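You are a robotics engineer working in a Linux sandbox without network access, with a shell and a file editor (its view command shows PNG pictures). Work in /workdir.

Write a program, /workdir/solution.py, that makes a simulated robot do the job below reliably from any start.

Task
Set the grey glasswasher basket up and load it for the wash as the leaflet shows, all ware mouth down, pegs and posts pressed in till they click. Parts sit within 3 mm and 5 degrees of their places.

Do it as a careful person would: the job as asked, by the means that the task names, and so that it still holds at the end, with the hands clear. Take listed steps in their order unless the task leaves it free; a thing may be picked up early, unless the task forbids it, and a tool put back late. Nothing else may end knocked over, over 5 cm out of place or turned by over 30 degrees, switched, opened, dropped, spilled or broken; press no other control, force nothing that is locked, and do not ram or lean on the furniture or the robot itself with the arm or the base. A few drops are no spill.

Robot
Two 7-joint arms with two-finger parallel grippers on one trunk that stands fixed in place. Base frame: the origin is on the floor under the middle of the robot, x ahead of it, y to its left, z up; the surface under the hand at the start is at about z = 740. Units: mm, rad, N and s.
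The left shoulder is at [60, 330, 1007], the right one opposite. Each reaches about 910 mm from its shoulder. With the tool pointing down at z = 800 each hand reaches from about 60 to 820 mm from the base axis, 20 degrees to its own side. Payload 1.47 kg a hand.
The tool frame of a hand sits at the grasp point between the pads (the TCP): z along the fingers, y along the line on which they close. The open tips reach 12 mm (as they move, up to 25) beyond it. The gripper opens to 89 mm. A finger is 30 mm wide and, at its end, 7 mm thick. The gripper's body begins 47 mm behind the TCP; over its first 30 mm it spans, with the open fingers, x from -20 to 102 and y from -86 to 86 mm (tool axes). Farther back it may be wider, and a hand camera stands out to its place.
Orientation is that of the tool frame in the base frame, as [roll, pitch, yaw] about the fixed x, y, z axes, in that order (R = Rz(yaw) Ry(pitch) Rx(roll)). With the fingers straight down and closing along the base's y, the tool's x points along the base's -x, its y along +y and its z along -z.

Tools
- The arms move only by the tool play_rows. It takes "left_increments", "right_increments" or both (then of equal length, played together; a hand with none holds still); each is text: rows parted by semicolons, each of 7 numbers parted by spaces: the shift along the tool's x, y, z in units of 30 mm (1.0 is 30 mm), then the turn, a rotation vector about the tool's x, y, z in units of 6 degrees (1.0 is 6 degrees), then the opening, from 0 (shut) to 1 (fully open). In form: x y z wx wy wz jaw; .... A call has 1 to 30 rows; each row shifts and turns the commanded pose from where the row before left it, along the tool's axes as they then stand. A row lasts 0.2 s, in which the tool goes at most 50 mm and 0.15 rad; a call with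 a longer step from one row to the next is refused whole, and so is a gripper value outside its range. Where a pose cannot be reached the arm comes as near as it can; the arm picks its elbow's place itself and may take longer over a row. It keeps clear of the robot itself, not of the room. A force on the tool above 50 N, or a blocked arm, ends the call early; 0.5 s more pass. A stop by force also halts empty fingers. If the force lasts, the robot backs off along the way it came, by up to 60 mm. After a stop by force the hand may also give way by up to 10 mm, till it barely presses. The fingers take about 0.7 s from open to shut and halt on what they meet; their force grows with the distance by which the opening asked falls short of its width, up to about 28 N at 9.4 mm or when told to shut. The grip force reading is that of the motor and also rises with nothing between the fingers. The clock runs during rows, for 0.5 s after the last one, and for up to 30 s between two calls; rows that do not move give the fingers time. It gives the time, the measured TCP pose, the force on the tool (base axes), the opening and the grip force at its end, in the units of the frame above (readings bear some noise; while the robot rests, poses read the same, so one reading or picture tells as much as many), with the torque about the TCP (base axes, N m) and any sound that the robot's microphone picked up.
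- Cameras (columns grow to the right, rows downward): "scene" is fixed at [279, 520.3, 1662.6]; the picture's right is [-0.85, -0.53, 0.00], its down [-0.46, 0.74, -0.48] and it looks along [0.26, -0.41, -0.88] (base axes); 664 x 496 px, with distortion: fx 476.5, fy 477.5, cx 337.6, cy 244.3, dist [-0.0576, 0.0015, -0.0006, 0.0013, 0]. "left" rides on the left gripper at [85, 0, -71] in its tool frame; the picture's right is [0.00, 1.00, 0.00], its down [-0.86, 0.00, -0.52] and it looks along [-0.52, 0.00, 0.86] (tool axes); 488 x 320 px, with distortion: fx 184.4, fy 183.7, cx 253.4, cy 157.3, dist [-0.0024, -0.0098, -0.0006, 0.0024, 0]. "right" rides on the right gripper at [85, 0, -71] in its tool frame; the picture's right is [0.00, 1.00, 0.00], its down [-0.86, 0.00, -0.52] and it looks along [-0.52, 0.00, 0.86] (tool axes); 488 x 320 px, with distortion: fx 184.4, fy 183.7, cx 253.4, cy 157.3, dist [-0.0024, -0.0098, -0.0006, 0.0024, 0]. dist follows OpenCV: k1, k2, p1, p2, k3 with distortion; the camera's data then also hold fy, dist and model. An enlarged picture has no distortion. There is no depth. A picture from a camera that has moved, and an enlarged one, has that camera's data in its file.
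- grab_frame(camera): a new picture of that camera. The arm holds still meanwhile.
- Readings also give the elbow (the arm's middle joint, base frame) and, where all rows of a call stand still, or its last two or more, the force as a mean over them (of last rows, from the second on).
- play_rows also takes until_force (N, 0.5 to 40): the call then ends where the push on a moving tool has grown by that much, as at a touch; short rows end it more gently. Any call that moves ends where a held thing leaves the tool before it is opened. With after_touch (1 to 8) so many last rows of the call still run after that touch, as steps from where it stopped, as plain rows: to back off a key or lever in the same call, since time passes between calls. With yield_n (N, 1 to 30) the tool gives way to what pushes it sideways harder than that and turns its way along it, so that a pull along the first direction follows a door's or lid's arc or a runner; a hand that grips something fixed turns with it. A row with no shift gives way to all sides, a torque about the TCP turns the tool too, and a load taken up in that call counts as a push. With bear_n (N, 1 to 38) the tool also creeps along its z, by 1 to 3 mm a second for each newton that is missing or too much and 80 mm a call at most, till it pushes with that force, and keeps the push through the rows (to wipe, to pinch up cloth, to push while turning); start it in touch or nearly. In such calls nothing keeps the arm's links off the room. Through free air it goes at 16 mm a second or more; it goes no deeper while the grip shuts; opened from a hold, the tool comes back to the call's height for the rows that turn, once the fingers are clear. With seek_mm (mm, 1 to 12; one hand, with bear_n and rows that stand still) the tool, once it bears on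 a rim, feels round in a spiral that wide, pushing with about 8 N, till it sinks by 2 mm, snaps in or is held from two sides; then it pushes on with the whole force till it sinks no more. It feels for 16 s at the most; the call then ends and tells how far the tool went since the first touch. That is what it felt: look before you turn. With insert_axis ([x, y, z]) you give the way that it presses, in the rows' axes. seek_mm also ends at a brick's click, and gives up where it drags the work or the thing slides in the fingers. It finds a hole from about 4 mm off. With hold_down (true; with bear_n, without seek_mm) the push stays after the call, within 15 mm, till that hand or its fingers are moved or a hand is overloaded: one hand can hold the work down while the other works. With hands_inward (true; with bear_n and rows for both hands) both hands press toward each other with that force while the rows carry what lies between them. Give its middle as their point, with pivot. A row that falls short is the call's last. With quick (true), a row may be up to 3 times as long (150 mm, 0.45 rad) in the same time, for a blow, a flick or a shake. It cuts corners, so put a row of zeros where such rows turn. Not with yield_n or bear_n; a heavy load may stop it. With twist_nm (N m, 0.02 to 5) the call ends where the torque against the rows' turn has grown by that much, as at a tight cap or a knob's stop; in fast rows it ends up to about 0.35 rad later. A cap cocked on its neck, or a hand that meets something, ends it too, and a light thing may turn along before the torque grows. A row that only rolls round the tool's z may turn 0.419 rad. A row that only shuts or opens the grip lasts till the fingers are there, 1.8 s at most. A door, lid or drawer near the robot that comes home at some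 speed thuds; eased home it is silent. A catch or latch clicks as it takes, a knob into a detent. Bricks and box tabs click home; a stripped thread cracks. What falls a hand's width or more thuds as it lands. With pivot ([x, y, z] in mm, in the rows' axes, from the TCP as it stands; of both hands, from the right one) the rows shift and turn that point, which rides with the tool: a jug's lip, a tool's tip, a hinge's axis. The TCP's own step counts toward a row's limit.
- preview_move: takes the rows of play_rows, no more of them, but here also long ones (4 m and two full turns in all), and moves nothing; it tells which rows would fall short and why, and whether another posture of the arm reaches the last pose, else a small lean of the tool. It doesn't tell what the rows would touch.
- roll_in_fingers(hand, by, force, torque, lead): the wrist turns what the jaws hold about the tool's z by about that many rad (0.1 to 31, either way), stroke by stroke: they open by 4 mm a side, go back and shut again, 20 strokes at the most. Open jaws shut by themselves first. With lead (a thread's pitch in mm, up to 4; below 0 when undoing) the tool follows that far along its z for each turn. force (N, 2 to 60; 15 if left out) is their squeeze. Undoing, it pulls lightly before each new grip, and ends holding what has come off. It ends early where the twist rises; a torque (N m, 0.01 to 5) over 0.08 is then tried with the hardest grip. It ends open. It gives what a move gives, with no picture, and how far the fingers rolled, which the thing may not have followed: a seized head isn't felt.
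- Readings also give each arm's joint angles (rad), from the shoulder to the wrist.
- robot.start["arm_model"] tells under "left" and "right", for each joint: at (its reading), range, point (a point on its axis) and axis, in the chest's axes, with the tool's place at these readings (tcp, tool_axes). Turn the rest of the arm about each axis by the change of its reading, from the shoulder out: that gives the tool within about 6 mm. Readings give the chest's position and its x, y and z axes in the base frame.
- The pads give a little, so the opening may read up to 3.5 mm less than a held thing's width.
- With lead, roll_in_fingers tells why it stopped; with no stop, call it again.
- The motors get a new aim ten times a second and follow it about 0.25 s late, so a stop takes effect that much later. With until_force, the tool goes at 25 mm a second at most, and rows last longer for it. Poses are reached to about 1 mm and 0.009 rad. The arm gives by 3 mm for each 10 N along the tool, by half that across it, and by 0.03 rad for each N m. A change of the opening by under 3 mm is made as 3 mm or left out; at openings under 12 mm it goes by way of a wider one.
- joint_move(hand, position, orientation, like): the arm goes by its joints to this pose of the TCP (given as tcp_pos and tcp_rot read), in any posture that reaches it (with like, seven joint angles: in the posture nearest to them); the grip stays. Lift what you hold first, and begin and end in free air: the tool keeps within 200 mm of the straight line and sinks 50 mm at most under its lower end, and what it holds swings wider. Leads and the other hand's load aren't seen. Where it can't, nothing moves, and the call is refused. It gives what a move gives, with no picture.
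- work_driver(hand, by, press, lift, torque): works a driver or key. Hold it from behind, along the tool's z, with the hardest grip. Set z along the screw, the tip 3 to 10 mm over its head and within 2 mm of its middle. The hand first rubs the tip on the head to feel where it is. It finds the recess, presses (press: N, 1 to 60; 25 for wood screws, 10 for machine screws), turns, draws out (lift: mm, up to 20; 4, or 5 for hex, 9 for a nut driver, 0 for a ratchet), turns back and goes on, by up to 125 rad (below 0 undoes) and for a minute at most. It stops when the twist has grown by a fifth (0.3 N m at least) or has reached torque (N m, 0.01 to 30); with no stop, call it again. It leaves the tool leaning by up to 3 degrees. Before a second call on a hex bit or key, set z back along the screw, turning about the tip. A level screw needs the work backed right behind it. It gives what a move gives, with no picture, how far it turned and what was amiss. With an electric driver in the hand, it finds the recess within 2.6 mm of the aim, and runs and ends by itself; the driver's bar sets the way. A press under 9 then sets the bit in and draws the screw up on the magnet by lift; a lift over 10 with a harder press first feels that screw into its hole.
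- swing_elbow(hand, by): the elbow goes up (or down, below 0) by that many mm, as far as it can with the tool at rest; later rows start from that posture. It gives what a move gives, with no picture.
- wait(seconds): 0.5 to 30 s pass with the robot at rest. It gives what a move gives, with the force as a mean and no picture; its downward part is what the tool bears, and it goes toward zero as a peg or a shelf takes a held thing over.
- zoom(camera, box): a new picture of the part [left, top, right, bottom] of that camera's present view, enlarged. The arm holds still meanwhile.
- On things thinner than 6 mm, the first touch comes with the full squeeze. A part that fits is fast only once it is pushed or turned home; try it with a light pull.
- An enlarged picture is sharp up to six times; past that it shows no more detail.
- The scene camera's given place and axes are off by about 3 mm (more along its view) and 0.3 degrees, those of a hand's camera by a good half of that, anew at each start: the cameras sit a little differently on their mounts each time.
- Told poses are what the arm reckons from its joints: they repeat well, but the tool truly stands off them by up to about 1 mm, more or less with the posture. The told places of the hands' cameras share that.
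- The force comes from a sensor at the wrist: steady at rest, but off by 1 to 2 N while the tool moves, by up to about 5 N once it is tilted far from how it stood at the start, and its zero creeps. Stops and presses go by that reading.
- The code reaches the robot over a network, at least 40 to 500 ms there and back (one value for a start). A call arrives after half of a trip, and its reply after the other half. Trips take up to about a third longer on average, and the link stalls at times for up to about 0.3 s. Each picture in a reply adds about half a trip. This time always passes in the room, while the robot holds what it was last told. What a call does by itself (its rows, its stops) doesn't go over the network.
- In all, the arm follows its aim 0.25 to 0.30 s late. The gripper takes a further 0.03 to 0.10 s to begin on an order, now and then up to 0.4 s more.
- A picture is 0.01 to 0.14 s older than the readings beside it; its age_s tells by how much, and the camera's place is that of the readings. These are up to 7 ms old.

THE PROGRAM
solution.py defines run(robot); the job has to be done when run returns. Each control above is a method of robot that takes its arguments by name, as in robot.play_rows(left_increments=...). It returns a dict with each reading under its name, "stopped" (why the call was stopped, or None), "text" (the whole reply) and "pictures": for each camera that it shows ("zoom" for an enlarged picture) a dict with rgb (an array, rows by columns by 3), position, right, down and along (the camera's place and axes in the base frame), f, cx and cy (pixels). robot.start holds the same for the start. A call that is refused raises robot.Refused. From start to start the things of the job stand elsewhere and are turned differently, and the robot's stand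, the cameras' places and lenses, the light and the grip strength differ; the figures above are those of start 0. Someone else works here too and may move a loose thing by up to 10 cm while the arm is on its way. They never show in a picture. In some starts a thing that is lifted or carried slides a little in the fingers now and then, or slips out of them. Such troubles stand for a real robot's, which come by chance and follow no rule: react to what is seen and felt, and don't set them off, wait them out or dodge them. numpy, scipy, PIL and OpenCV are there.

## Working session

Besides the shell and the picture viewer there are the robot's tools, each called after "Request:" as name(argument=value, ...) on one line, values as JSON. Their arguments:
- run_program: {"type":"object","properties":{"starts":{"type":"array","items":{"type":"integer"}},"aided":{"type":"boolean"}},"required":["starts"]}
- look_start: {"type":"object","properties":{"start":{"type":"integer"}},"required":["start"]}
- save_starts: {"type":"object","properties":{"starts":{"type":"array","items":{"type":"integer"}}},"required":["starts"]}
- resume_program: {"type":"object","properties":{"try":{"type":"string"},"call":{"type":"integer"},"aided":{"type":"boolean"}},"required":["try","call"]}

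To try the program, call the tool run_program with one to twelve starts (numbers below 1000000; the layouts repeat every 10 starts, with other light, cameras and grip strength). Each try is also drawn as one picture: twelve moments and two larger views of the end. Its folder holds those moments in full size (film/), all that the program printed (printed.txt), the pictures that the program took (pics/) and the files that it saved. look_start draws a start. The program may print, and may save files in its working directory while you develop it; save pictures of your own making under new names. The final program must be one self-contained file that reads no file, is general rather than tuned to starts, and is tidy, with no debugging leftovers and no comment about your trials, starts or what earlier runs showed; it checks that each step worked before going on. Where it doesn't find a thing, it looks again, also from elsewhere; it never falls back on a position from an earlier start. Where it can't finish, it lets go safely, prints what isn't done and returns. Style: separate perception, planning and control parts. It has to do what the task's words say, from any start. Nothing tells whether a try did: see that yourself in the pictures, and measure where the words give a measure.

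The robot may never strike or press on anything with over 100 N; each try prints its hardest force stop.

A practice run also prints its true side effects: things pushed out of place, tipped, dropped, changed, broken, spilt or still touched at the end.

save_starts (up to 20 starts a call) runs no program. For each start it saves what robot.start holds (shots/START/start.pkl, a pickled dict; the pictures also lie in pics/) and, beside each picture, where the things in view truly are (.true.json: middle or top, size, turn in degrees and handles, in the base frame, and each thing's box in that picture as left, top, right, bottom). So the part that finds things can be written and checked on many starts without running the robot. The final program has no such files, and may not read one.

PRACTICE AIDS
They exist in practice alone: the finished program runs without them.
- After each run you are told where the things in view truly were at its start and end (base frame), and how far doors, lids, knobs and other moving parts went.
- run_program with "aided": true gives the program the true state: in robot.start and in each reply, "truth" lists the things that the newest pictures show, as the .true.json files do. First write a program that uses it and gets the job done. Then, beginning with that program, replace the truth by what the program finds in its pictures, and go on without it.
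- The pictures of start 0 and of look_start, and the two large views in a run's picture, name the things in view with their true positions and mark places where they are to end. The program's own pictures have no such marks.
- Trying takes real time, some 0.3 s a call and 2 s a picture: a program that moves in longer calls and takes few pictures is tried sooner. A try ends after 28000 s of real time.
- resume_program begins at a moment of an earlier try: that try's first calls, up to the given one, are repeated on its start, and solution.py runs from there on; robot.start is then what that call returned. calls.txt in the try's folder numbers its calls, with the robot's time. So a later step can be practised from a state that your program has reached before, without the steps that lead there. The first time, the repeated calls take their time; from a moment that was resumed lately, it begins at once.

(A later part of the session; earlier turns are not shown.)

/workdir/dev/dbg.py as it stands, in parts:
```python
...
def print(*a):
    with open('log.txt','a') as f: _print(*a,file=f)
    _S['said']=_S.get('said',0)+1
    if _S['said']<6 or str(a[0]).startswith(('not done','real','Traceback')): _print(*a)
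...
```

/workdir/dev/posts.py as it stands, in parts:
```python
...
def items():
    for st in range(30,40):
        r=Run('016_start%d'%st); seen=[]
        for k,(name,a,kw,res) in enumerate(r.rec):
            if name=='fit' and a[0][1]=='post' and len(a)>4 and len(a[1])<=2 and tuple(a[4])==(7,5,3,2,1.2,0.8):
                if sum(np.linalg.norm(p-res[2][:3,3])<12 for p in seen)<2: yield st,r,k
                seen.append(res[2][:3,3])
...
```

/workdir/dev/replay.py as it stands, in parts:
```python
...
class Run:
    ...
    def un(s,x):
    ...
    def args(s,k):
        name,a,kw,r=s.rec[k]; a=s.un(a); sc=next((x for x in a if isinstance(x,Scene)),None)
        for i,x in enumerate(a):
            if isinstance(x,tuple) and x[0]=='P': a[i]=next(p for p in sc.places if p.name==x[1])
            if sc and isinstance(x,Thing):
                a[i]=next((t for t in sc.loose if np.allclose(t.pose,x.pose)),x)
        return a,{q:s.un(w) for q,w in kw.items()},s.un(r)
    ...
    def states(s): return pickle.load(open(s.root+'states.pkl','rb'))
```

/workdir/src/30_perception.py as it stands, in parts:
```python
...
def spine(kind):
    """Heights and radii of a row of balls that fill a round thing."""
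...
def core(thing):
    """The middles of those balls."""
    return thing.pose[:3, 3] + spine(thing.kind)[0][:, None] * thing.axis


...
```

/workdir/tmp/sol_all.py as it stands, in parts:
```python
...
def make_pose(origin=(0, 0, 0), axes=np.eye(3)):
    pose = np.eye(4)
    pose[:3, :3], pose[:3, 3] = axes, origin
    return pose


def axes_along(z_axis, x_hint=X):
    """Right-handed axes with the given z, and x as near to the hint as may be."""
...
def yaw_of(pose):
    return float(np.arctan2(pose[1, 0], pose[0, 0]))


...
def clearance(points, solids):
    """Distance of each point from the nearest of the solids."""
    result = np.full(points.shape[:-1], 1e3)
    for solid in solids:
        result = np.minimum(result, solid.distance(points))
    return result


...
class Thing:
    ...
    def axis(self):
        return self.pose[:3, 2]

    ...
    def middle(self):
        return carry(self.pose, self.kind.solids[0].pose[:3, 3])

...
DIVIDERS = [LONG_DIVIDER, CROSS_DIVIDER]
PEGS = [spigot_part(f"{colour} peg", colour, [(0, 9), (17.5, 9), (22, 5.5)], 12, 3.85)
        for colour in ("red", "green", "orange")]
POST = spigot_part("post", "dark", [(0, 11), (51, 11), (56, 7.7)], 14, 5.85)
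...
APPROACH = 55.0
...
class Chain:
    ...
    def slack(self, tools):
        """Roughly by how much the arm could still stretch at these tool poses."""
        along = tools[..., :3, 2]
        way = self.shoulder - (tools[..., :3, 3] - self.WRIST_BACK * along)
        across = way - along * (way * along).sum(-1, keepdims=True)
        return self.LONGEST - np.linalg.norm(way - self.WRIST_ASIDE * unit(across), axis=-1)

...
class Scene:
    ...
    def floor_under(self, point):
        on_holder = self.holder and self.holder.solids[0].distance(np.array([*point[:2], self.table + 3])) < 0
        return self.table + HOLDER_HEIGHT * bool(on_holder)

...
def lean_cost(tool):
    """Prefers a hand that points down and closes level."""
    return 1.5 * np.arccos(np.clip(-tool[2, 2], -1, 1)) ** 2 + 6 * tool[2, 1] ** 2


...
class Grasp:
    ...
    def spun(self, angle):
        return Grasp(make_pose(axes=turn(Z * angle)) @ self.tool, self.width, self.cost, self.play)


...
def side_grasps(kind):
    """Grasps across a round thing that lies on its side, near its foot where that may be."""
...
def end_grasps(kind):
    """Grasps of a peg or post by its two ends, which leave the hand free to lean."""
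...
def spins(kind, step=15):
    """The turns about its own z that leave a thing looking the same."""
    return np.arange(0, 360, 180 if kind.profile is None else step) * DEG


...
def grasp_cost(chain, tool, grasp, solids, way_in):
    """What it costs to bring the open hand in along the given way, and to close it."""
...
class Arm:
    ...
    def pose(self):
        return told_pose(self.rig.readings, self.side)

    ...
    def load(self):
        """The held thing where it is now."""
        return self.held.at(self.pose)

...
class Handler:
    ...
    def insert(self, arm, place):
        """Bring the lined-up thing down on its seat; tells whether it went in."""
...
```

```bash
cd /workdir; ls runs/019_start48 runs/019_start48/film | head -50; grep -n "plan_pick\|shift\|making room\|where it can" runs/019_start48/log.txt | cut -c1-170 | head -90
```

```text
runs/019_start48:
calls.txt
film
film.png
log.txt
pics
printed.txt
rec.pkl
solution.py
start.pkl
states.pkl
v

runs/019_start48/film:
00_0s.png
01_99s.png
02_162s.png
03_317s.png
04_663s.png
05_918s.png
06_1256s.png
07_1544s.png
08_2144s.png
09_2935s.png
10_3256s.png
11_3647s.png
55:[   83 #45]  plan_pick r47 far long divider -> [1.33 <G p[-65.4   0.    4. ] z[ 0.21 -0.   -0.98] w3.0/19.0 c1.06>]  
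56:[   83 #45]  plan_pick r48 far long divider -> [0.76 <G p[35.3 -0.   4. ] z[-0.21  0.   -0.98] w3.0/19.0 c0.55>]  (4s)
86:[  165 #92]  plan_pick r68 near long divider -> [0.48 <G p[-30.2   0.    4.6] z[ 0. -0. -1.] w3.0/19.0 c0.32>]  (2s)
87:[  165 #92]  plan_pick r69 near long divider -> [0.48 <G p[30.2 -0.   4.6] z[ 0.  0. -1.] w3.0/19.0 c0.35>]  (3s)
115:[  230 #134]  plan_pick r89 left cross divider -> [1.11 <G p[-61.4   0.    4. ] z[ 0.21 -0.   -0.98] w3.0/19.0 c0.85>]  
116:[  230 #134]  plan_pick r90 left cross divider -> [8.35 <G p[66.3  3.9 12.1] z[-0.41 -0.16 -0.9 ] w3.0/19.0 c7.15>]  
138:[  282 #163]  plan_pick r104 right cross divider -> [0.45 <G p[-5.1  0.   4. ] z[ 0.21 -0.   -0.98] w3.0/19.0 c0.19>]  
139:[  282 #163]  plan_pick r105 right cross divider -> [2.37 <G p[66.3 -0.   2.5] z[-0.41  0.   -0.91] w3.0/19.0 c1.78>]  
180:[  360 #198]  plan_pick r136 red peg -> [7.45 <G p[-20.  10.   5.] z[ 1. -0.  0.] w34.0/46.0 c0.80>]  (7s)
181:[  360 #198]  plan_pick r137 red peg -> [7.42 <G p[-20. -10.   5.] z[ 1. -0.  0.] w34.0/46.0 c0.80>]  (3s)
204:[  413 #221]  plan_pick r152 red peg -> [2.29 <G p[-19.6   3.5 -18. ] z[ 0.98 -0.17  0.  ] w7.7/20.7 c0.51>]  (11s)
205:[  413 #221]  plan_pick r153 red peg -> [6.80 <G p[-18.8   3.3  15.5] z[ 0.98 -0.17  0.  ] w18.0/31.0 c0.15>]  (5s)
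253:[  530 #276]  plan_pick r180 green peg -> [1.91 <G p[-18.9   0.  -18. ] z[ 1. -0.  0.] w7.7/20.7 c0.15>]  (3s)
254:[  530 #276]  plan_pick r181 green peg -> [4.43 <G p[-18.9   0.  -18. ] z[ 1. -0.  0.] w7.7/20.7 c0.15>]  (7s)
295:[  632 #327]  plan_pick r204 orange peg -> [3.38 <G p[  7.3 -20.1 -18. ] z[-0.34  0.94  0.  ] w7.7/20.7 c0.65>]  (53s)
296:[  632 #327]  plan_pick r205 orange peg -> [2.78 <G p[ -0.  -18.9 -18. ] z[0. 1. 0.] w7.7/20.7 c0.15>]  (35s)
330:[  744 #376]  plan_pick r222 far left post -> [5.69 <G p[-19.5 -16.4   7.1] z[0.66 0.56 0.5 ] w22.0/28.0 c1.54>]  (13s)
331:[  744 #376]  plan_pick r223 far left post -> [8.93 <G p[-23.9  -8.7  31.1] z[0.81 0.3  0.5 ] w22.0/35.0 c1.19>]  (5s)
332:[  744 #376]  plan_pick r224 far left post -> [8.00 <G p[ 6.8 18.8 44.2] z[-0.33 -0.91 -0.26] w22.0/35.0 c0.00>]  (29s)
333:[  744 #376]  plan_pick r225 far left post -> [8.27 <G p[ 8.4 23.  30.1] z[-0.33 -0.91  0.26] w22.0/35.0 c0.50>]  (5s)
334:[  744 #376]  plan_pick r226 far left post -> [2.16 <G p[ 3.3 18.7 15.5] z[-0.17 -0.98  0.  ] w22.0/35.0 c0.15>]  (12s)
335:[  744 #376]  plan_pick r227 far left post -> [6.76 <G p[ 3.3 18.7 15.5] z[-0.17 -0.98  0.  ] w22.0/35.0 c0.00>]  (21s)
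339:[  788 #382]  plan_pick r229 right red beaker -> [inf None]  (3s)
340:[  788 #382]  plan_pick r230 right red beaker -> [0.01 <G p[ 0.   0.  74.8] z[ 0. -0. -1.] w49.8/61.8 c0.00>]  (3s)
362:[  844 #414]  plan_pick r244 middle red beaker -> [inf None]  
363:[  844 #414]  plan_pick r245 middle red beaker -> [0.00 <G p[-0.   0.  74.8] z[ 0. -0. -1.] w49.8/61.8 c0.00>]  
385:[  901 #447]  plan_pick r259 left red beaker -> [inf None]  (2s)
386:[  901 #447]  plan_pick r260 left red beaker -> [0.05 <G p[-0.   0.  74.8] z[ 0. -0. -1.] w49.8/61.8 c0.04>]  (2s)
408:[  961 #480]  plan_pick r274 right green glass -> [inf None]  (2s)
409:[  961 #480]  plan_pick r275 right green glass -> [0.01 <G p[ 0.   0.  78.8] z[ 0. -0. -1.] w49.6/61.6 c0.00>]  (3s)
431:[ 1022 #514]  plan_pick r289 middle green glass -> [9.99 <G p[-10.9 -18.9  78.6] z[ 0.35  0.61 -0.71] w58.0/71.0 c1.56>]  (5s)
432:[ 1022 #514]  plan_pick r290 middle green glass -> [0.00 <G p[-0.   0.  78.8] z[ 0. -0. -1.] w49.6/61.6 c0.00>]  (5s)
454:[ 1084 #547]  plan_pick r304 left green glass -> [inf None]  (3s)
455:[ 1084 #547]  plan_pick r305 left green glass -> [0.04 <G p[ 0.   0.  78.8] z[ 0. -0. -1.] w49.6/61.6 c0.04>]  (2s)
477:[ 1143 #581]  plan_pick r319 right amber glass -> [5.36 <G p[-21.5  -3.8  38.6] z[ 0.7   0.12 -0.71] w58.0/71.0 c1.22>]  (46s)
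478:[ 1143 #581]  plan_pick r320 right amber glass -> [0.01 <G p[ 0.   0.  72.7] z[ 0. -0. -1.] w49.9/61.9 c0.01>]  (5s)
500:[ 1223 #614]  plan_pick r334 middle amber glass -> [inf None]  (2s)
501:[ 1223 #614]  plan_pick r335 middle amber glass -> [0.01 <G p[-0.   0.  72.7] z[ 0. -0. -1.] w49.9/61.9 c0.01>]  (3s)
523:[ 1281 #647]  plan_pick r349 left amber glass -> [inf None]  (5s)
524:[ 1281 #647]  plan_pick r350 left amber glass -> [0.28 <G p[ 0.   0.  72.7] z[ 0. -0. -1.] w49.9/61.9 c0.28>]  (9s)
554:[ 1347 #680]  plan_pick r371 far left post -> [1.99 <G p[-14.1 -16.8   4.7] z[ 0.62  0.74 -0.26] w22.0/35.0 c0.16>]  (8s)
555:[ 1347 #680]  plan_pick r372 far left post -> [6.61 <G p[-12.8 -15.3  36.2] z[ 0.62  0.74 -0.26] w22.0/35.0 c0.00>]  (34s)
598:[ 1466 #738]  plan_pick r396 far right post -> [1.84 <G p[ -0.  -19.   -0.5] z[0. 1. 0.] w22.0/35.0 c0.16>]  (7s)
599:[ 1466 #738]  plan_pick r397 far right post -> [4.09 <G p[  1.6 -17.2  21. ] z[0.5  0.87 0.  ] w70.0/82.0 c0.80>]  (12s)
642:[ 1567 #794]  plan_pick r422 near left post -> [inf None]  (5s)
643:[ 1567 #794]  plan_pick r423 near left post -> [inf None]  (6s)
644:[ 1567 #794]  plan_pick r424 near left post -> [inf None]  (7s)
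645:[ 1567 #794]  plan_pick r425 near left post -> [inf None]  (7s)
646:[ 1567 #794]  plan_pick r426 near left post -> [inf None]  (5s)
647:[ 1567 #794]  plan_pick r427 near left post -> [inf None]  (6s)
648:near left post: the post lies where it can't be taken
654:[ 1595 #798]  plan_pick r432 near left post -> [1.88 <G p[ 0.  19.   7.5] z[-0. -1.  0.] w22.0/35.0 c0.15>]  (9s)
655:[ 1595 #798]  plan_pick r433 near left post -> [2.21 <G p[ 3.8 21.6 12.7] z[-0.17 -0.95 -0.26] w22.0/35.0 c0.15>]  (27s)
703:[ 1729 #862]  plan_pick r463 near right post -> [inf None]  (3s)
704:[ 1729 #862]  plan_pick r464 near right post -> [inf None]  (2s)
705:[ 1729 #862]  plan_pick r465 near right post -> [inf None]  (4s)
706:[ 1729 #862]  plan_pick r466 near right post -> [inf None]  (3s)
707:[ 1729 #862]  plan_pick r467 near right post -> [inf None]  (3s)
708:[ 1729 #862]  plan_pick r468 near right post -> [inf None]  (3s)
709:near right post: the post lies where it can't be taken
749:[ 1954 #938]  plan_pick r499 near right post -> [inf None]  (2s)
750:[ 1954 #938]  plan_pick r500 near right post -> [inf None]  (2s)
751:[ 1954 #938]  plan_pick r501 near right post -> [inf None]  (2s)
752:[ 1954 #938]  plan_pick r502 near right post -> [inf None]  (2s)
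753:[ 1954 #938]  plan_pick r503 near right post -> [inf None]  (2s)
754:[ 1954 #938]  plan_pick r504 near right post -> [inf None]  (2s)
755:near right post: the post lies where it can't be taken
786:[ 2169 #1007]  plan_pick r529 near right post -> [inf None]  (2s)
787:[ 2169 #1007]  plan_pick r530 near right post -> [inf None]  (2s)
788:[ 2169 #1007]  plan_pick r531 near right post -> [inf None]  (2s)
789:[ 2169 #1007]  plan_pick r532 near right post -> [inf None]  (4s)
790:[ 2169 #1007]  plan_pick r533 near right post -> [inf None]  (3s)
791:[ 2169 #1007]  plan_pick r534 near right post -> [inf None]  (2s)
792:near right post: the post lies where it can't be taken
822:[ 2388 #1078]  plan_pick r556 near right post -> [inf None]  (2s)
823:[ 2388 #1078]  plan_pick r557 near right post -> [inf None]  (2s)
824:[ 2388 #1078]  plan_pick r558 near right post -> [inf None]  (2s)
825:[ 2388 #1078]  plan_pick r559 near right post -> [inf None]  (2s)
826:[ 2388 #1078]  plan_pick r560 near right post -> [inf None]  (2s)
827:[ 2388 #1078]  plan_pick r561 near right post -> [inf None]  (2s)
828:near right post: the post lies where it can't be taken
851:[ 2590 #1141]  plan_pick r579 near right post -> [inf None]  (2s)
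852:[ 2590 #1141]  plan_pick r580 near right post -> [inf None]  (2s)
853:[ 2590 #1141]  plan_pick r581 near right post -> [inf None]  (2s)
854:[ 2590 #1141]  plan_pick r582 near right post -> [inf None]  (2s)
855:[ 2590 #1141]  plan_pick r583 near right post -> [inf None]  (2s)
856:[ 2590 #1141]  plan_pick r584 near right post -> [inf None]  (2s)
857:near right post: the post lies where it can't be taken
887:[ 2810 #1211]  plan_pick r607 near right post -> [inf None]  (2s)
888:[ 2810 #1211]  plan_pick r608 near right post -> [inf None]  (2s)
```

View /workdir/runs/019_start48/film.png

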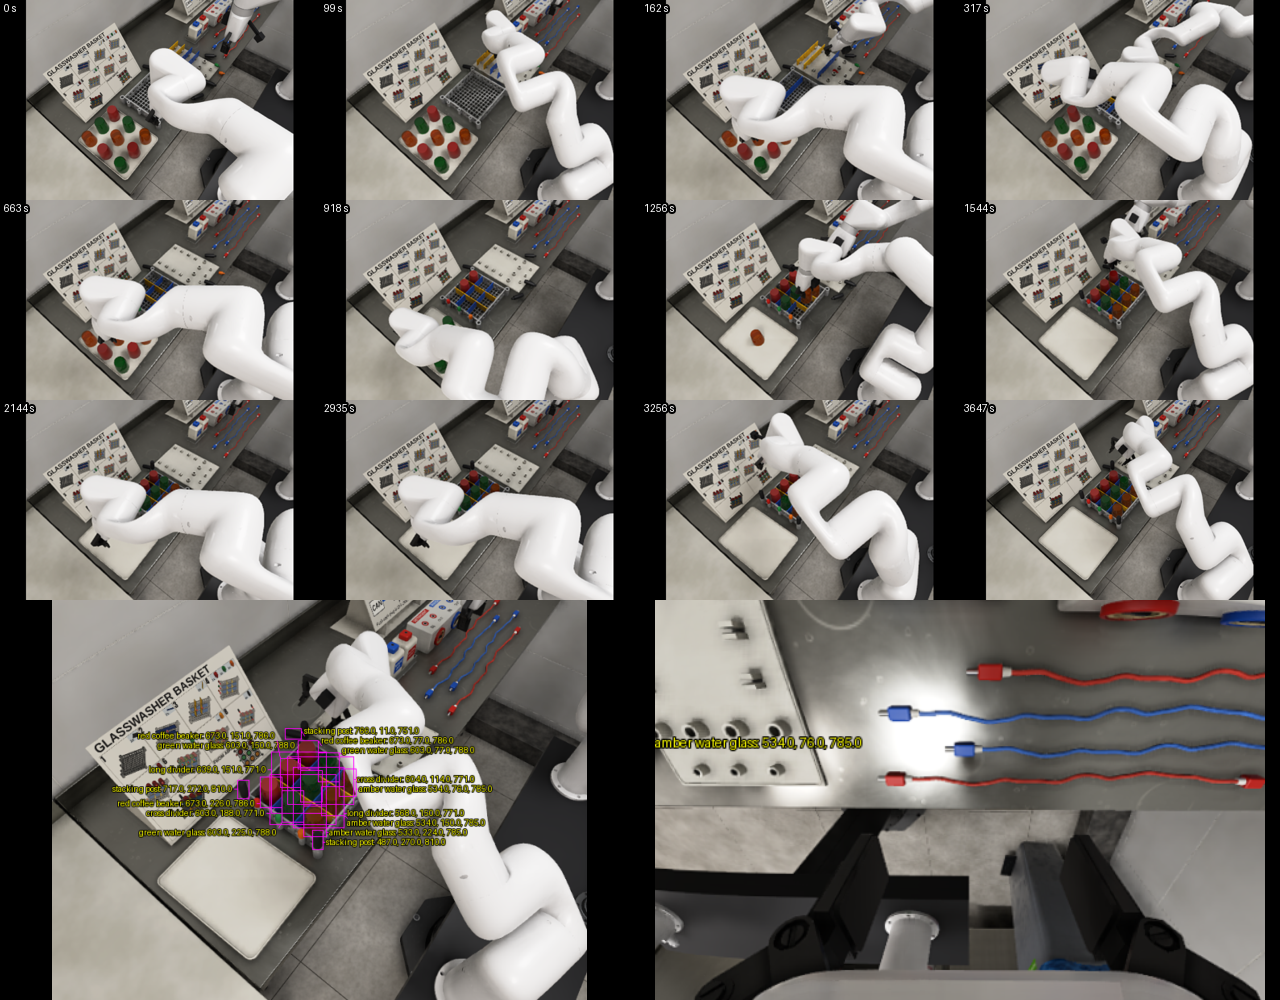

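```bash
cd /workdir; ls shots | head -30; ls shots/0 shots/0/pics 2>/dev/null; python - <<'E'
import json,glob
for s in range(10):
    fs=glob.glob('shots/%d/**/*.true.json'%s,recursive=True)
    seen={}
    for f in fs:
        d=json.load(open(f))
        if s==0 and not seen: print(json.dumps(d)[:900])
        for t in (d if isinstance(d,list) else d.get('things',d.get('truth',[]))):
            k=(t['name'],tuple(t.get('middle',t.get('top'))))
            seen[k]=t
    print(s,[(k[0][:12],k[1]) for k in sorted(seen) if any(w in k[0] for w in('post','peg','basket','holder','board'))])
E
```

```text
0
1
2
3
4
5
6
7
8
9
shots/0:
pics
start.pkl

shots/0/pics:
000_left.json
000_left.png
000_right.json
000_right.png
000_scene.json
000_scene.png
0 []
1 []
2 []Traceback (most recent call last):
  File "<stdin>", line 9, in <module>
TypeError: 'NoneType' object is not iterable
```

```bash
cd /workdir; cat > tmp/t20.py <<'E'
import sys; sys.path.insert(0,'/workdir/dev')
from replay import *
for s in range(40,50):
    r=Run('019_start%d'%s); st=r.states(); ks=sorted(st)
    sc=r.un(st[ks[0]][0])
    print(s,'basket',sc.basket.pose[:2,3].round(),round(np.degrees(yaw_of(sc.basket.pose)),1),'holder',sc.holder and (sc.holder.pose[:2,3].round(),round(np.degrees(yaw_of(sc.holder.pose)),1)),'leaflet',sc.fixtures[0].pose[:3,3].round() if sc.fixtures else None, 'sh',r.chains['right'].shoulder.round())
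    seen=[]
    for k,(name,a,kw,res) in enumerate(r.rec):
        if name=='plan_pick':
            a,kw,res=r.args(k); t=a[3]
            if t.kind.stem and all(np.linalg.norm(t.middle-m)>15 for m in seen):
                seen.append(t.middle); c=min(res[0],r.rec[k+1][3][0])
                print('    ',t.kind.name,t.middle.round(),'rel',(t.middle-sc.basket.pose[:3,3])[:2].round(),t.axis.round(2),'cost %.1f'%c,a[4].name)
E
python tmp/t20.py
```

```text
40 basket [555. 100.] -0.1 holder (array([ 568., -172.]), np.float64(0.8)) leaflet [882. 202. 878.] sh [  60. -330. 1007.]
     red peg [385.  94. 749.] rel [-170.   -6.] [ 0.82 -0.57 -0.01] cost 1.8 red peg
     green peg [ 368. -114.  749.] rel [-187. -215.] [ 0.98  0.21 -0.  ] cost 2.6 green peg
     orange peg [ 397. -189.  749.] rel [-158. -289.] [0.1  0.99 0.  ] cost 2.2 orange peg
     post [375. -14. 751.] rel [-179. -114.] [0.56 0.83 0.  ] cost 1.7 far left post
     post [ 462. -145.  759.] rel [ -92. -246.] [ 0.98 -0.18 -0.  ] cost 2.3 far left post
     post [ 488. -322.  750.] rel [ -67. -422.] [ 0.59  0.81 -0.02] cost 1.7 near left post
     post [ 812. -230.  749.] rel [ 258. -331.] [-0.55 -0.83 -0.01] cost 3.5 near right post
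41 basket [555.   1.] 0.2 holder (array([ 536., -284.]), np.float64(-0.0)) leaflet [891. 181. 879.] sh [  60. -330. 1007.]
     red peg [ 724. -182.  750.] rel [ 169. -183.] [ 0.99  0.02 -0.15] cost 6.5 red peg
     red peg [ 669. -262.  756.] rel [ 114. -263.] [ 0.87 -0.49 -0.02] cost 1.7 red peg
     green peg [ 357. -193.  750.] rel [-198. -194.] [-0.48  0.88  0.04] cost 3.1 green peg
     green peg [376.   5. 749.] rel [-178.    4.] [-1.    0.01  0.02] cost 2.2 green peg
     orange peg [ 353. -420.  749.] rel [-202. -421.] [-0.51 -0.86  0.03] cost 3.6 orange peg
     post [ 456. -212.  757.] rel [ -99. -213.] [-0.73  0.68 -0.05] cost 4.8 far left post
     post [525. 135. 769.] rel [-29. 135.] [ 1.    0.05 -0.07] cost inf far left post
     post [380. -63. 751.] rel [-174.  -64.] [-0.97  0.24 -0.  ] cost 1.8 far left post
     post [ 375. -291.  755.] rel [-180. -292.] [0.87 0.46 0.18] cost 1.9 near left post
     post [ 760. -332.  750.] rel [ 205. -332.] [ 0.57  0.82 -0.  ] cost 1.6 near right post
42 basket [555. -48.] 0.2 holder (array([ 536., -330.]), np.float64(0.3)) leaflet [819. 153. 878.] sh [  60. -330. 1007.]
     red peg [ 359. -409.  748.] rel [-196. -361.] [-0.6  0.8  0. ] cost 7.0 red peg
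     red peg [ 653. -309.  756.] rel [  98. -261.] [-0.99 -0.12  0.  ] cost 1.8 red peg
     green peg [ 373. -252.  749.] rel [-182. -205.] [-0.18 -0.98 -0.  ] cost 3.1 green peg
     orange peg [ 392. -470.  748.] rel [-163. -422.] [ 0.51 -0.86 -0.  ] cost 6.8 orange peg
     orange peg [ 669. -308.  756.] rel [ 113. -260.] [ 1.    0.03 -0.  ] cost 1.7 orange peg
     post [526.  90. 755.] rel [-29. 138.] [-0.98  0.07 -0.19] cost inf far left post
     post [ 782. -387.  749.] rel [ 227. -339.] [ 0.96  0.29 -0.01] cost 1.7 far left post
     post [ 450. -300.  758.] rel [-106. -252.] [-0.58 -0.81 -0.  ] cost 5.0 far right post
     post [ 733. -341.  750.] rel [ 178. -293.] [-0.53 -0.85 -0.01] cost 1.8 near left post
     post [ 560. -489.  750.] rel [   5. -441.] [0.59 0.81 0.  ] cost 1.9 near right post
43 basket [604.  -0.] -0.2 holder (array([ 586., -282.]), np.float64(0.4)) leaflet [868. 181. 878.] sh [  60. -330. 1007.]
     red peg [ 488. -418.  749.] rel [-116. -418.] [ 0.73 -0.68  0.  ] cost inf red peg
     post [ 494. -456.  751.] rel [-110. -456.] [-0.58  0.81  0.  ] cost 2.0 far left post
     red peg [ 618. -278.  756.] rel [  14. -278.] [ 0.97 -0.23 -0.04] cost 1.7 red peg
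     green peg [ 455. -105.  749.] rel [-149. -105.] [0.76 0.66 0.  ] cost 10.3 green peg
     green peg [469. -77. 750.] rel [-135.  -76.] [0.6 0.8 0. ] cost 8.6 green peg
     green peg [ 619. -310.  757.] rel [  15. -309.] [ 0.99 -0.12 -0.02] cost 1.7 green peg
     orange peg [452. -54. 748.] rel [-152.  -54.] [ 0.77  0.64 -0.  ] cost 2.0 orange peg
     post [ 497. -183.  748.] rel [-108. -182.] [-0.43 -0.9   0.02] cost 5.4 far left post
     post [ 439. -146.  748.] rel [-165. -146.] [ 0.73  0.68 -0.07] cost 2.4 far left post
     post [ 696. -287.  758.] rel [  92. -286.] [-1.   -0.09 -0.03] cost 1.9 far left post
     post [ 811. -327.  750.] rel [ 207. -327.] [0.99 0.13 0.  ] cost 1.6 near left post
44 basket [605.   2.] 0.3 holder (array([ 579., -271.]), np.float64(2.2)) leaflet [882. 126. 879.] sh [  60. -330. 1007.]
     red peg [ 516. -461.  751.] rel [ -89. -463.] [ 0.99 -0.14  0.06] cost 2.4 red peg
     green peg [441. -45. 750.] rel [-164.  -47.] [-0.54 -0.84  0.09] cost 6.8 green peg
     green peg [441.  43. 749.] rel [-164.   41.] [ 1.   -0.06 -0.02] cost 1.7 green peg
     orange peg [ 417. -106.  750.] rel [-188. -108.] [-0.05  1.   -0.  ] cost 2.0 orange peg
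     orange peg [453. -57. 749.] rel [-152.  -60.] [ 0.98  0.21 -0.03] cost 1.7 orange peg
     post [785.  -4. 749.] rel [180.  -6.] [ 0.87  0.49 -0.01] cost 10.0 far left post
     post [ 632. -194.  750.] rel [  27. -196.] [-0.14  0.96 -0.24] cost 2.0 far left post
     post [ 625. -431.  750.] rel [  20. -433.] [-0.56  0.83  0.02] cost 2.7 far left post
     post [ 448. -346.  758.] rel [-157. -348.] [ 0.79 -0.61 -0.  ] cost 1.9 far right post
     post [ 552. -287.  759.] rel [ -53. -289.] [-0. -1. -0.] cost 2.2 near left post
     post [ 710. -282.  763.] rel [ 105. -284.] [ 0.49 -0.87  0.02] cost 1.6 near right post
45 basket [655. 150.] 0.0 holder (array([ 636., -171.]), np.float64(-4.6)) leaflet [913. 283. 879.] sh [  60. -330. 1007.]
     red peg [560. -52. 758.] rel [ -95. -202.] [-0.8  -0.59  0.02] cost 1.8 red peg
     green peg [ 455. -170.  749.] rel [-201. -320.] [-0.07  1.   -0.01] cost 2.1 green peg
     orange peg [ 489. -268.  757.] rel [-167. -418.] [-0.99  0.14  0.  ] cost 1.9 orange peg
     post [535. -34. 756.] rel [-120. -185.] [-0.09  0.96 -0.26] cost 1.8 far left post
     post [880. -95. 751.] rel [ 224. -245.] [ 0.92  0.4  -0.01] cost 4.3 far left post
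     post [461. -79. 752.] rel [-195. -229.] [ 0.1   1.   -0.01] cost 2.2 far right post
     post [489. 147. 751.] rel [-166.   -3.] [-0.71  0.7   0.  ] cost 2.1 near right post
46 basket [504.  50.] 0.2 holder (array([ 486., -232.]), np.float64(0.2)) leaflet [838. 175. 879.] sh [  60. -330. 1007.]
     red peg [ 360. -321.  756.] rel [-144. -371.] [ 0.43  0.9  -0.04] cost 7.3 red peg
     red peg [ 619. -202.  757.] rel [ 115. -252.] [1.   0.08 0.01] cost 1.9 red peg
     green peg [342. -68. 749.] rel [-162. -119.] [0.92 0.39 0.  ] cost 2.0 green peg
     orange peg [341. -45. 749.] rel [-163.  -95.] [-0.05 -1.   -0.02] cost 2.2 orange peg
     post [ 343. -379.  751.] rel [-161. -429.] [0.55 0.84 0.  ] cost 3.6 far left post
     post [ 310. -335.  751.] rel [-194. -385.] [ 0.59 -0.81  0.  ] cost 1.6 far right post
     post [ 329. -216.  756.] rel [-175. -266.] [0.97 0.14 0.21] cost 1.9 near left post
     post [350. 130. 751.] rel [-154.   80.] [ 0.69 -0.72 -0.02] cost 2.5 near right post
47 basket [605.   0.] 0.0 holder (array([ 586., -282.]), np.float64(0.1)) leaflet [932.  37. 879.] sh [  60. -330. 1007.]
     red peg [ 418. -284.  749.] rel [-187. -284.] [ 0.96  0.27 -0.  ] cost 3.0 red peg
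     green peg [ 798. -262.  749.] rel [ 193. -263.] [0.21 0.98 0.  ] cost 2.7 green peg
     orange peg [ 434. -432.  749.] rel [-171. -432.] [-0.45 -0.89  0.04] cost 7.0 orange peg
     orange peg [ 704. -252.  757.] rel [  99. -252.] [-0.52  0.85 -0.01] cost 1.9 orange peg
     post [777. -94. 751.] rel [172. -94.] [ 0.88 -0.47 -0.02] cost 7.8 far left post
     post [ 423. -170.  755.] rel [-182. -170.] [ 0.92 -0.36  0.17] cost 2.1 far left post
     post [727.  84. 790.] rel [122.  84.] [-0.07  0.95 -0.31] cost 3.6 far left post
     post [ 504. -349.  758.] rel [-101. -350.] [-0.89 -0.46  0.01] cost 3.6 far left post
     post [ 726. -310.  760.] rel [ 121. -311.] [ 1.    0.03 -0.01] cost 2.4 far right post
     post [ 407. -334.  751.] rel [-198. -335.] [-0.9  -0.43 -0.05] cost 2.5 near right post
48 basket [605. 150.] 0.4 holder (array([ 586., -133.]), np.float64(-0.2)) leaflet [857. 359. 879.] sh [  60. -330. 1007.]
     red peg [ 536. -125.  757.] rel [ -69. -275.] [1.   0.02 0.  ] cost 7.4 red peg
     red peg [427. 100. 750.] rel [-178.  -50.] [-1.   -0.03  0.04] cost 2.3 red peg
     green peg [ 459. -242.  757.] rel [-146. -393.] [ 1.   -0.04 -0.01] cost 1.9 green peg
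     orange peg [ 412. -211.  750.] rel [-192. -361.] [ 0.9   0.43 -0.02] cost 2.8 orange peg
     post [774.  14. 750.] rel [ 169. -136.] [ 0.93  0.37 -0.01] cost 5.7 far left post
     post [644. -75. 753.] rel [  40. -225.] [ 0.   -0.99  0.1 ] cost 8.0 far left post
     post [428.   6. 751.] rel [-177. -145.] [-0.48 -0.87  0.01] cost 2.2 far left post
     post [ 427. -101.  756.] rel [-178. -252.] [0.93 0.31 0.2 ] cost 2.0 far left post
     post [ 533. -288.  751.] rel [ -72. -439.] [0.84 0.54 0.  ] cost 1.8 far right post
49 basket [555.  -1.] 0.2 holder (array([ 562., -291.]), np.float64(7.2)) leaflet [875.  -4. 879.] sh [  60. -330. 1007.]
     red peg [ 729. -133.  750.] rel [ 174. -132.] [ 0.64 -0.77  0.04] cost 7.3 red peg
     red peg [ 591. -320.  757.] rel [  35. -320.] [ 0.16 -0.99 -0.  ] cost 1.9 red peg
     green peg [ 361. -266.  750.] rel [-194. -265.] [-0.93 -0.37  0.  ] cost 2.3 green peg
     green peg [ 369. -235.  749.] rel [-186. -235.] [-0.76 -0.66 -0.  ] cost 7.1 green peg
     green peg [394. -95. 750.] rel [-162.  -94.] [ 0.95 -0.32  0.03] cost 2.0 green peg
     orange peg [ 427. -453.  750.] rel [-128. -452.] [-1.   -0.02  0.  ] cost 2.0 orange peg
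     post [ 662. -222.  755.] rel [ 106. -222.] [ 0.17 -0.97  0.19] cost 6.7 far left post
     post [710. -69. 750.] rel [154. -68.] [-0.94  0.34 -0.  ] cost 2.0 far left post
     post [394. -23. 751.] rel [-161.  -22.] [ 0.98  0.17 -0.04] cost 2.0 far left post
     post [ 508. -328.  792.] rel [ -47. -328.] [0.01 0.   1.  ] cost 0.0 far right post
     post [361.  72. 751.] rel [-195.   73.] [-0.99 -0.14 -0.02] cost 1.9 near right post
```

```bash
cd /workdir; cat > tmp/mc.py <<'E'
import sys; sys.path.insert(0,'/workdir/dev')
from replay import *
rng=np.random.default_rng(int(sys.argv[1])); N=int(sys.argv[2])
def feas(chain,scene,thing):
    solids=scene.solids(); opts=[]
    for g in side_grasps(thing.kind)+end_grasps(thing.kind):
        for s in spins(thing.kind,10):
            sp=g.spun(s); tool=thing.pose@sp.tool
            if tool[2,2]<-.45 and chain.slack(tool)>0: opts.append((sp.cost+lean_cost(tool),sp,tool))
    opts.sort(key=lambda o:o[0])
    for c,sp,tool in opts:
        e=grasp_cost(chain,tool,sp,solids,-APPROACH*tool[:3,2])
        if np.isfinite(e): return c+e
    return np.inf
runs={s:Run('019_start%d'%s) for s in range(40,50)}
scs={s:r.un(r.states()[sorted(r.states())[8]][0]) for s,r in runs.items()}
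n=0
while n<N:
    s=rng.integers(40,50); r=runs[s]; sc=copy.copy(scs[s]); sc.loose=[]
    kind=[POST,PEGS[0]][rng.integers(2)]
    sc.places=[replace(p,thing=Thing(p.kind,p.pose) if p.kind in DIVIDERS else None) for p in sc.places]
    m=sc.basket.pose[:3,3]+(rng.uniform(-205,240),rng.uniform(-470,100),0)
    a=rng.uniform(0,2*np.pi); ax=np.array([np.cos(a),np.sin(a),0])
    m[2]=sc.floor_under(m)+kind.radius
    t=Thing(kind,make_pose(m-ax*kind.height/2,axes_along(ax,Z)))
    if clearance(m,[sc.inside])<0 or (clearance(core(t),sc.solids()[1:])-spine(kind)[1]).min()<1: continue
    n+=1
    c=min(feas(ch,sc,t) for ch in r.chains.values())
    full=copy.copy(sc); full.places=[replace(p,thing=Thing(p.kind,p.pose)) for p in sc.places]
    d=min(feas(ch,full,t) for ch in r.chains.values()) if kind is POST else c
    print(s,kind.name,m.round(),(m-sc.basket.pose[:3,3])[:2].round(),ax[:2].round(2),'gap %.0f'%(clearance(core(t),sc.basket.solids)-spine(kind)[1]).min(),'%.1f %.1f'%(c,d),flush=True)
E
(OMP_NUM_THREADS=1 timeout 550 python tmp/mc.py 1 400 > tmp/mc1.txt 2>&1 &) ; sleep 3; OMP_NUM_THREADS=1 timeout 550 python tmp/mc.py 2 400 > tmp/mc2.txt 2>&1; cat tmp/mc[12].txt | wc -l; grep -h inf tmp/mc[12].txt
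```

```text
779
45 post [890. -88. 751.] [ 234. -239.] [-0.31  0.95] gap 130 inf inf
44 red peg [ 812. -467.  749.] [ 207. -469.] [0.52 0.85] gap 338 inf inf
48 red peg [764. 212. 749.] [160.  62.] [0.52 0.85] gap 37 inf inf
45 post [598.  10. 751.] [ -57. -140.] [ 1.   -0.01] gap 11 2.5 inf
43 post [ 766. -119.  751.] [ 162. -119.] [-1.   -0.07] gap 8 0.4 inf
41 red peg [774. -89. 749.] [219. -90.] [-0.34  0.94] gap 87 inf inf
42 post [ 730. -172.  750.] [ 175. -124.] [ 0.99 -0.15] gap 6 1.9 inf
48 post [818.   3. 751.] [ 213. -147.] [ 0.81 -0.59] gap 51 4.2 inf
44 red peg [750. -75. 749.] [145. -77.] [ 0.89 -0.45] gap 14 inf inf
49 post [679.   5. 752.] [124.   5.] [0.01 1.  ] gap 3 inf inf
48 red peg [ 706. -316.  749.] [ 101. -466.] [ 0.99 -0.11] gap 325 inf inf
49 post [680.  57. 752.] [125.  58.] [ 0.19 -0.98] gap 2 inf inf
47 post [765.  35. 751.] [160.  35.] [0.85 0.52] gap 14 1.4 inf
44 red peg [ 607. -141.  749.] [   2. -143.] [ 0.56 -0.83] gap 8 inf inf
47 red peg [743.  39. 749.] [138.  39.] [-0.47  0.88] gap 19 inf inf
42 post [691.  27. 750.] [136.  75.] [0.06 1.  ] gap 14 inf inf
41 red peg [685. -10. 749.] [131. -11.] [-0.63 -0.78] gap 11 inf inf
43 post [ 838. -140.  751.] [ 234. -139.] [ 0.18 -0.98] gap 94 5.0 inf
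42 red peg [701. -75. 748.] [146. -27.] [-0.34  0.94] gap 26 inf inf
45 red peg [ 849. -292.  749.] [ 194. -442.] [-0.27  0.96] gap 308 inf inf
48 post [741. 205. 751.] [137.  54.] [0.51 0.86] gap 3 inf inf
41 red peg [677.  92. 749.] [122.  91.] [-0.34  0.94] gap 4 inf inf
44 red peg [ 806. -467.  749.] [ 202. -470.] [0.98 0.2 ] gap 339 inf inf
45 red peg [864. -36. 749.] [ 209. -186.] [-0.99 -0.11] gap 92 inf inf
45 red peg [818.  70. 749.] [163. -80.] [-0.25 -0.97] gap 40 inf inf
47 red peg [824. -53. 749.] [219. -54.] [-0.88  0.47] gap 99 inf inf
45 red peg [828.  47. 749.] [ 173. -103.] [-0.83  0.55] gap 39 inf inf
45 post [808. 150. 751.] [153.  -0.] [-0.96 -0.29] gap 16 1.8 inf
43 red peg [826. -65. 749.] [222. -65.] [-0.07 -1.  ] gap 100 inf inf
45 red peg [827.  56. 749.] [172. -94.] [0.17 0.99] gap 39 inf inf
48 red peg [734.  87. 749.] [129. -64.] [ 0.13 -0.99] gap 10 inf inf
44 red peg [ 537. -129.  749.] [ -67. -131.] [ 0.99 -0.13] gap 6 inf inf
47 red peg [839.  96. 749.] [234.  96.] [-0.14  0.99] gap 101 inf inf
48 red peg [532.  13. 749.] [ -73. -137.] [-0.99 -0.13] gap 12 inf inf
45 red peg [833. 171. 749.] [178.  21.] [0.44 0.9 ] gap 57 inf inf
44 post [784. -91. 751.] [179. -93.] [ 0.87 -0.49] gap 32 1.3 inf
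45 red peg [ 881. -306.  749.] [ 226. -457.] [-0.2  -0.98] gap 321 inf inf
49 red peg [ 628. -136.  750.] [  73. -135.] [-0.95 -0.32] gap 10 inf inf
48 post [746.  42. 751.] [ 141. -108.] [ 0.07 -1.  ] gap 3 inf inf
43 red peg [ 655. -151.  749.] [  51. -150.] [ 0.73 -0.68] gap 18 inf inf
43 post [744. -66. 751.] [140. -65.] [-1.  0.] gap 2 0.5 inf
44 post [764. -25. 751.] [159. -27.] [ 0.62 -0.79] gap 22 3.2 inf
48 red peg [761. 224. 749.] [156.  74.] [0.3  0.95] gap 37 inf inf
44 red peg [733. -32. 749.] [128. -35.] [-0.02  1.  ] gap 9 inf inf
42 red peg [708.  22. 748.] [153.  70.] [-0.67 -0.74] gap 33 inf inf
41 red peg [695.  49. 749.] [141.  48.] [0.54 0.84] gap 17 inf inf
43 post [801.  24. 751.] [197.  24.] [0.39 0.92] gap 68 3.7 inf
47 red peg [730.  52. 749.] [125.  51.] [-0.99  0.14] gap 4 inf inf
49 red peg [ 655. -372.  758.] [ 100. -371.] [ 0.76 -0.65] gap 225 inf inf
48 red peg [ 745. -313.  749.] [ 140. -463.] [ 0.6 -0.8] gap 312 inf inf
```

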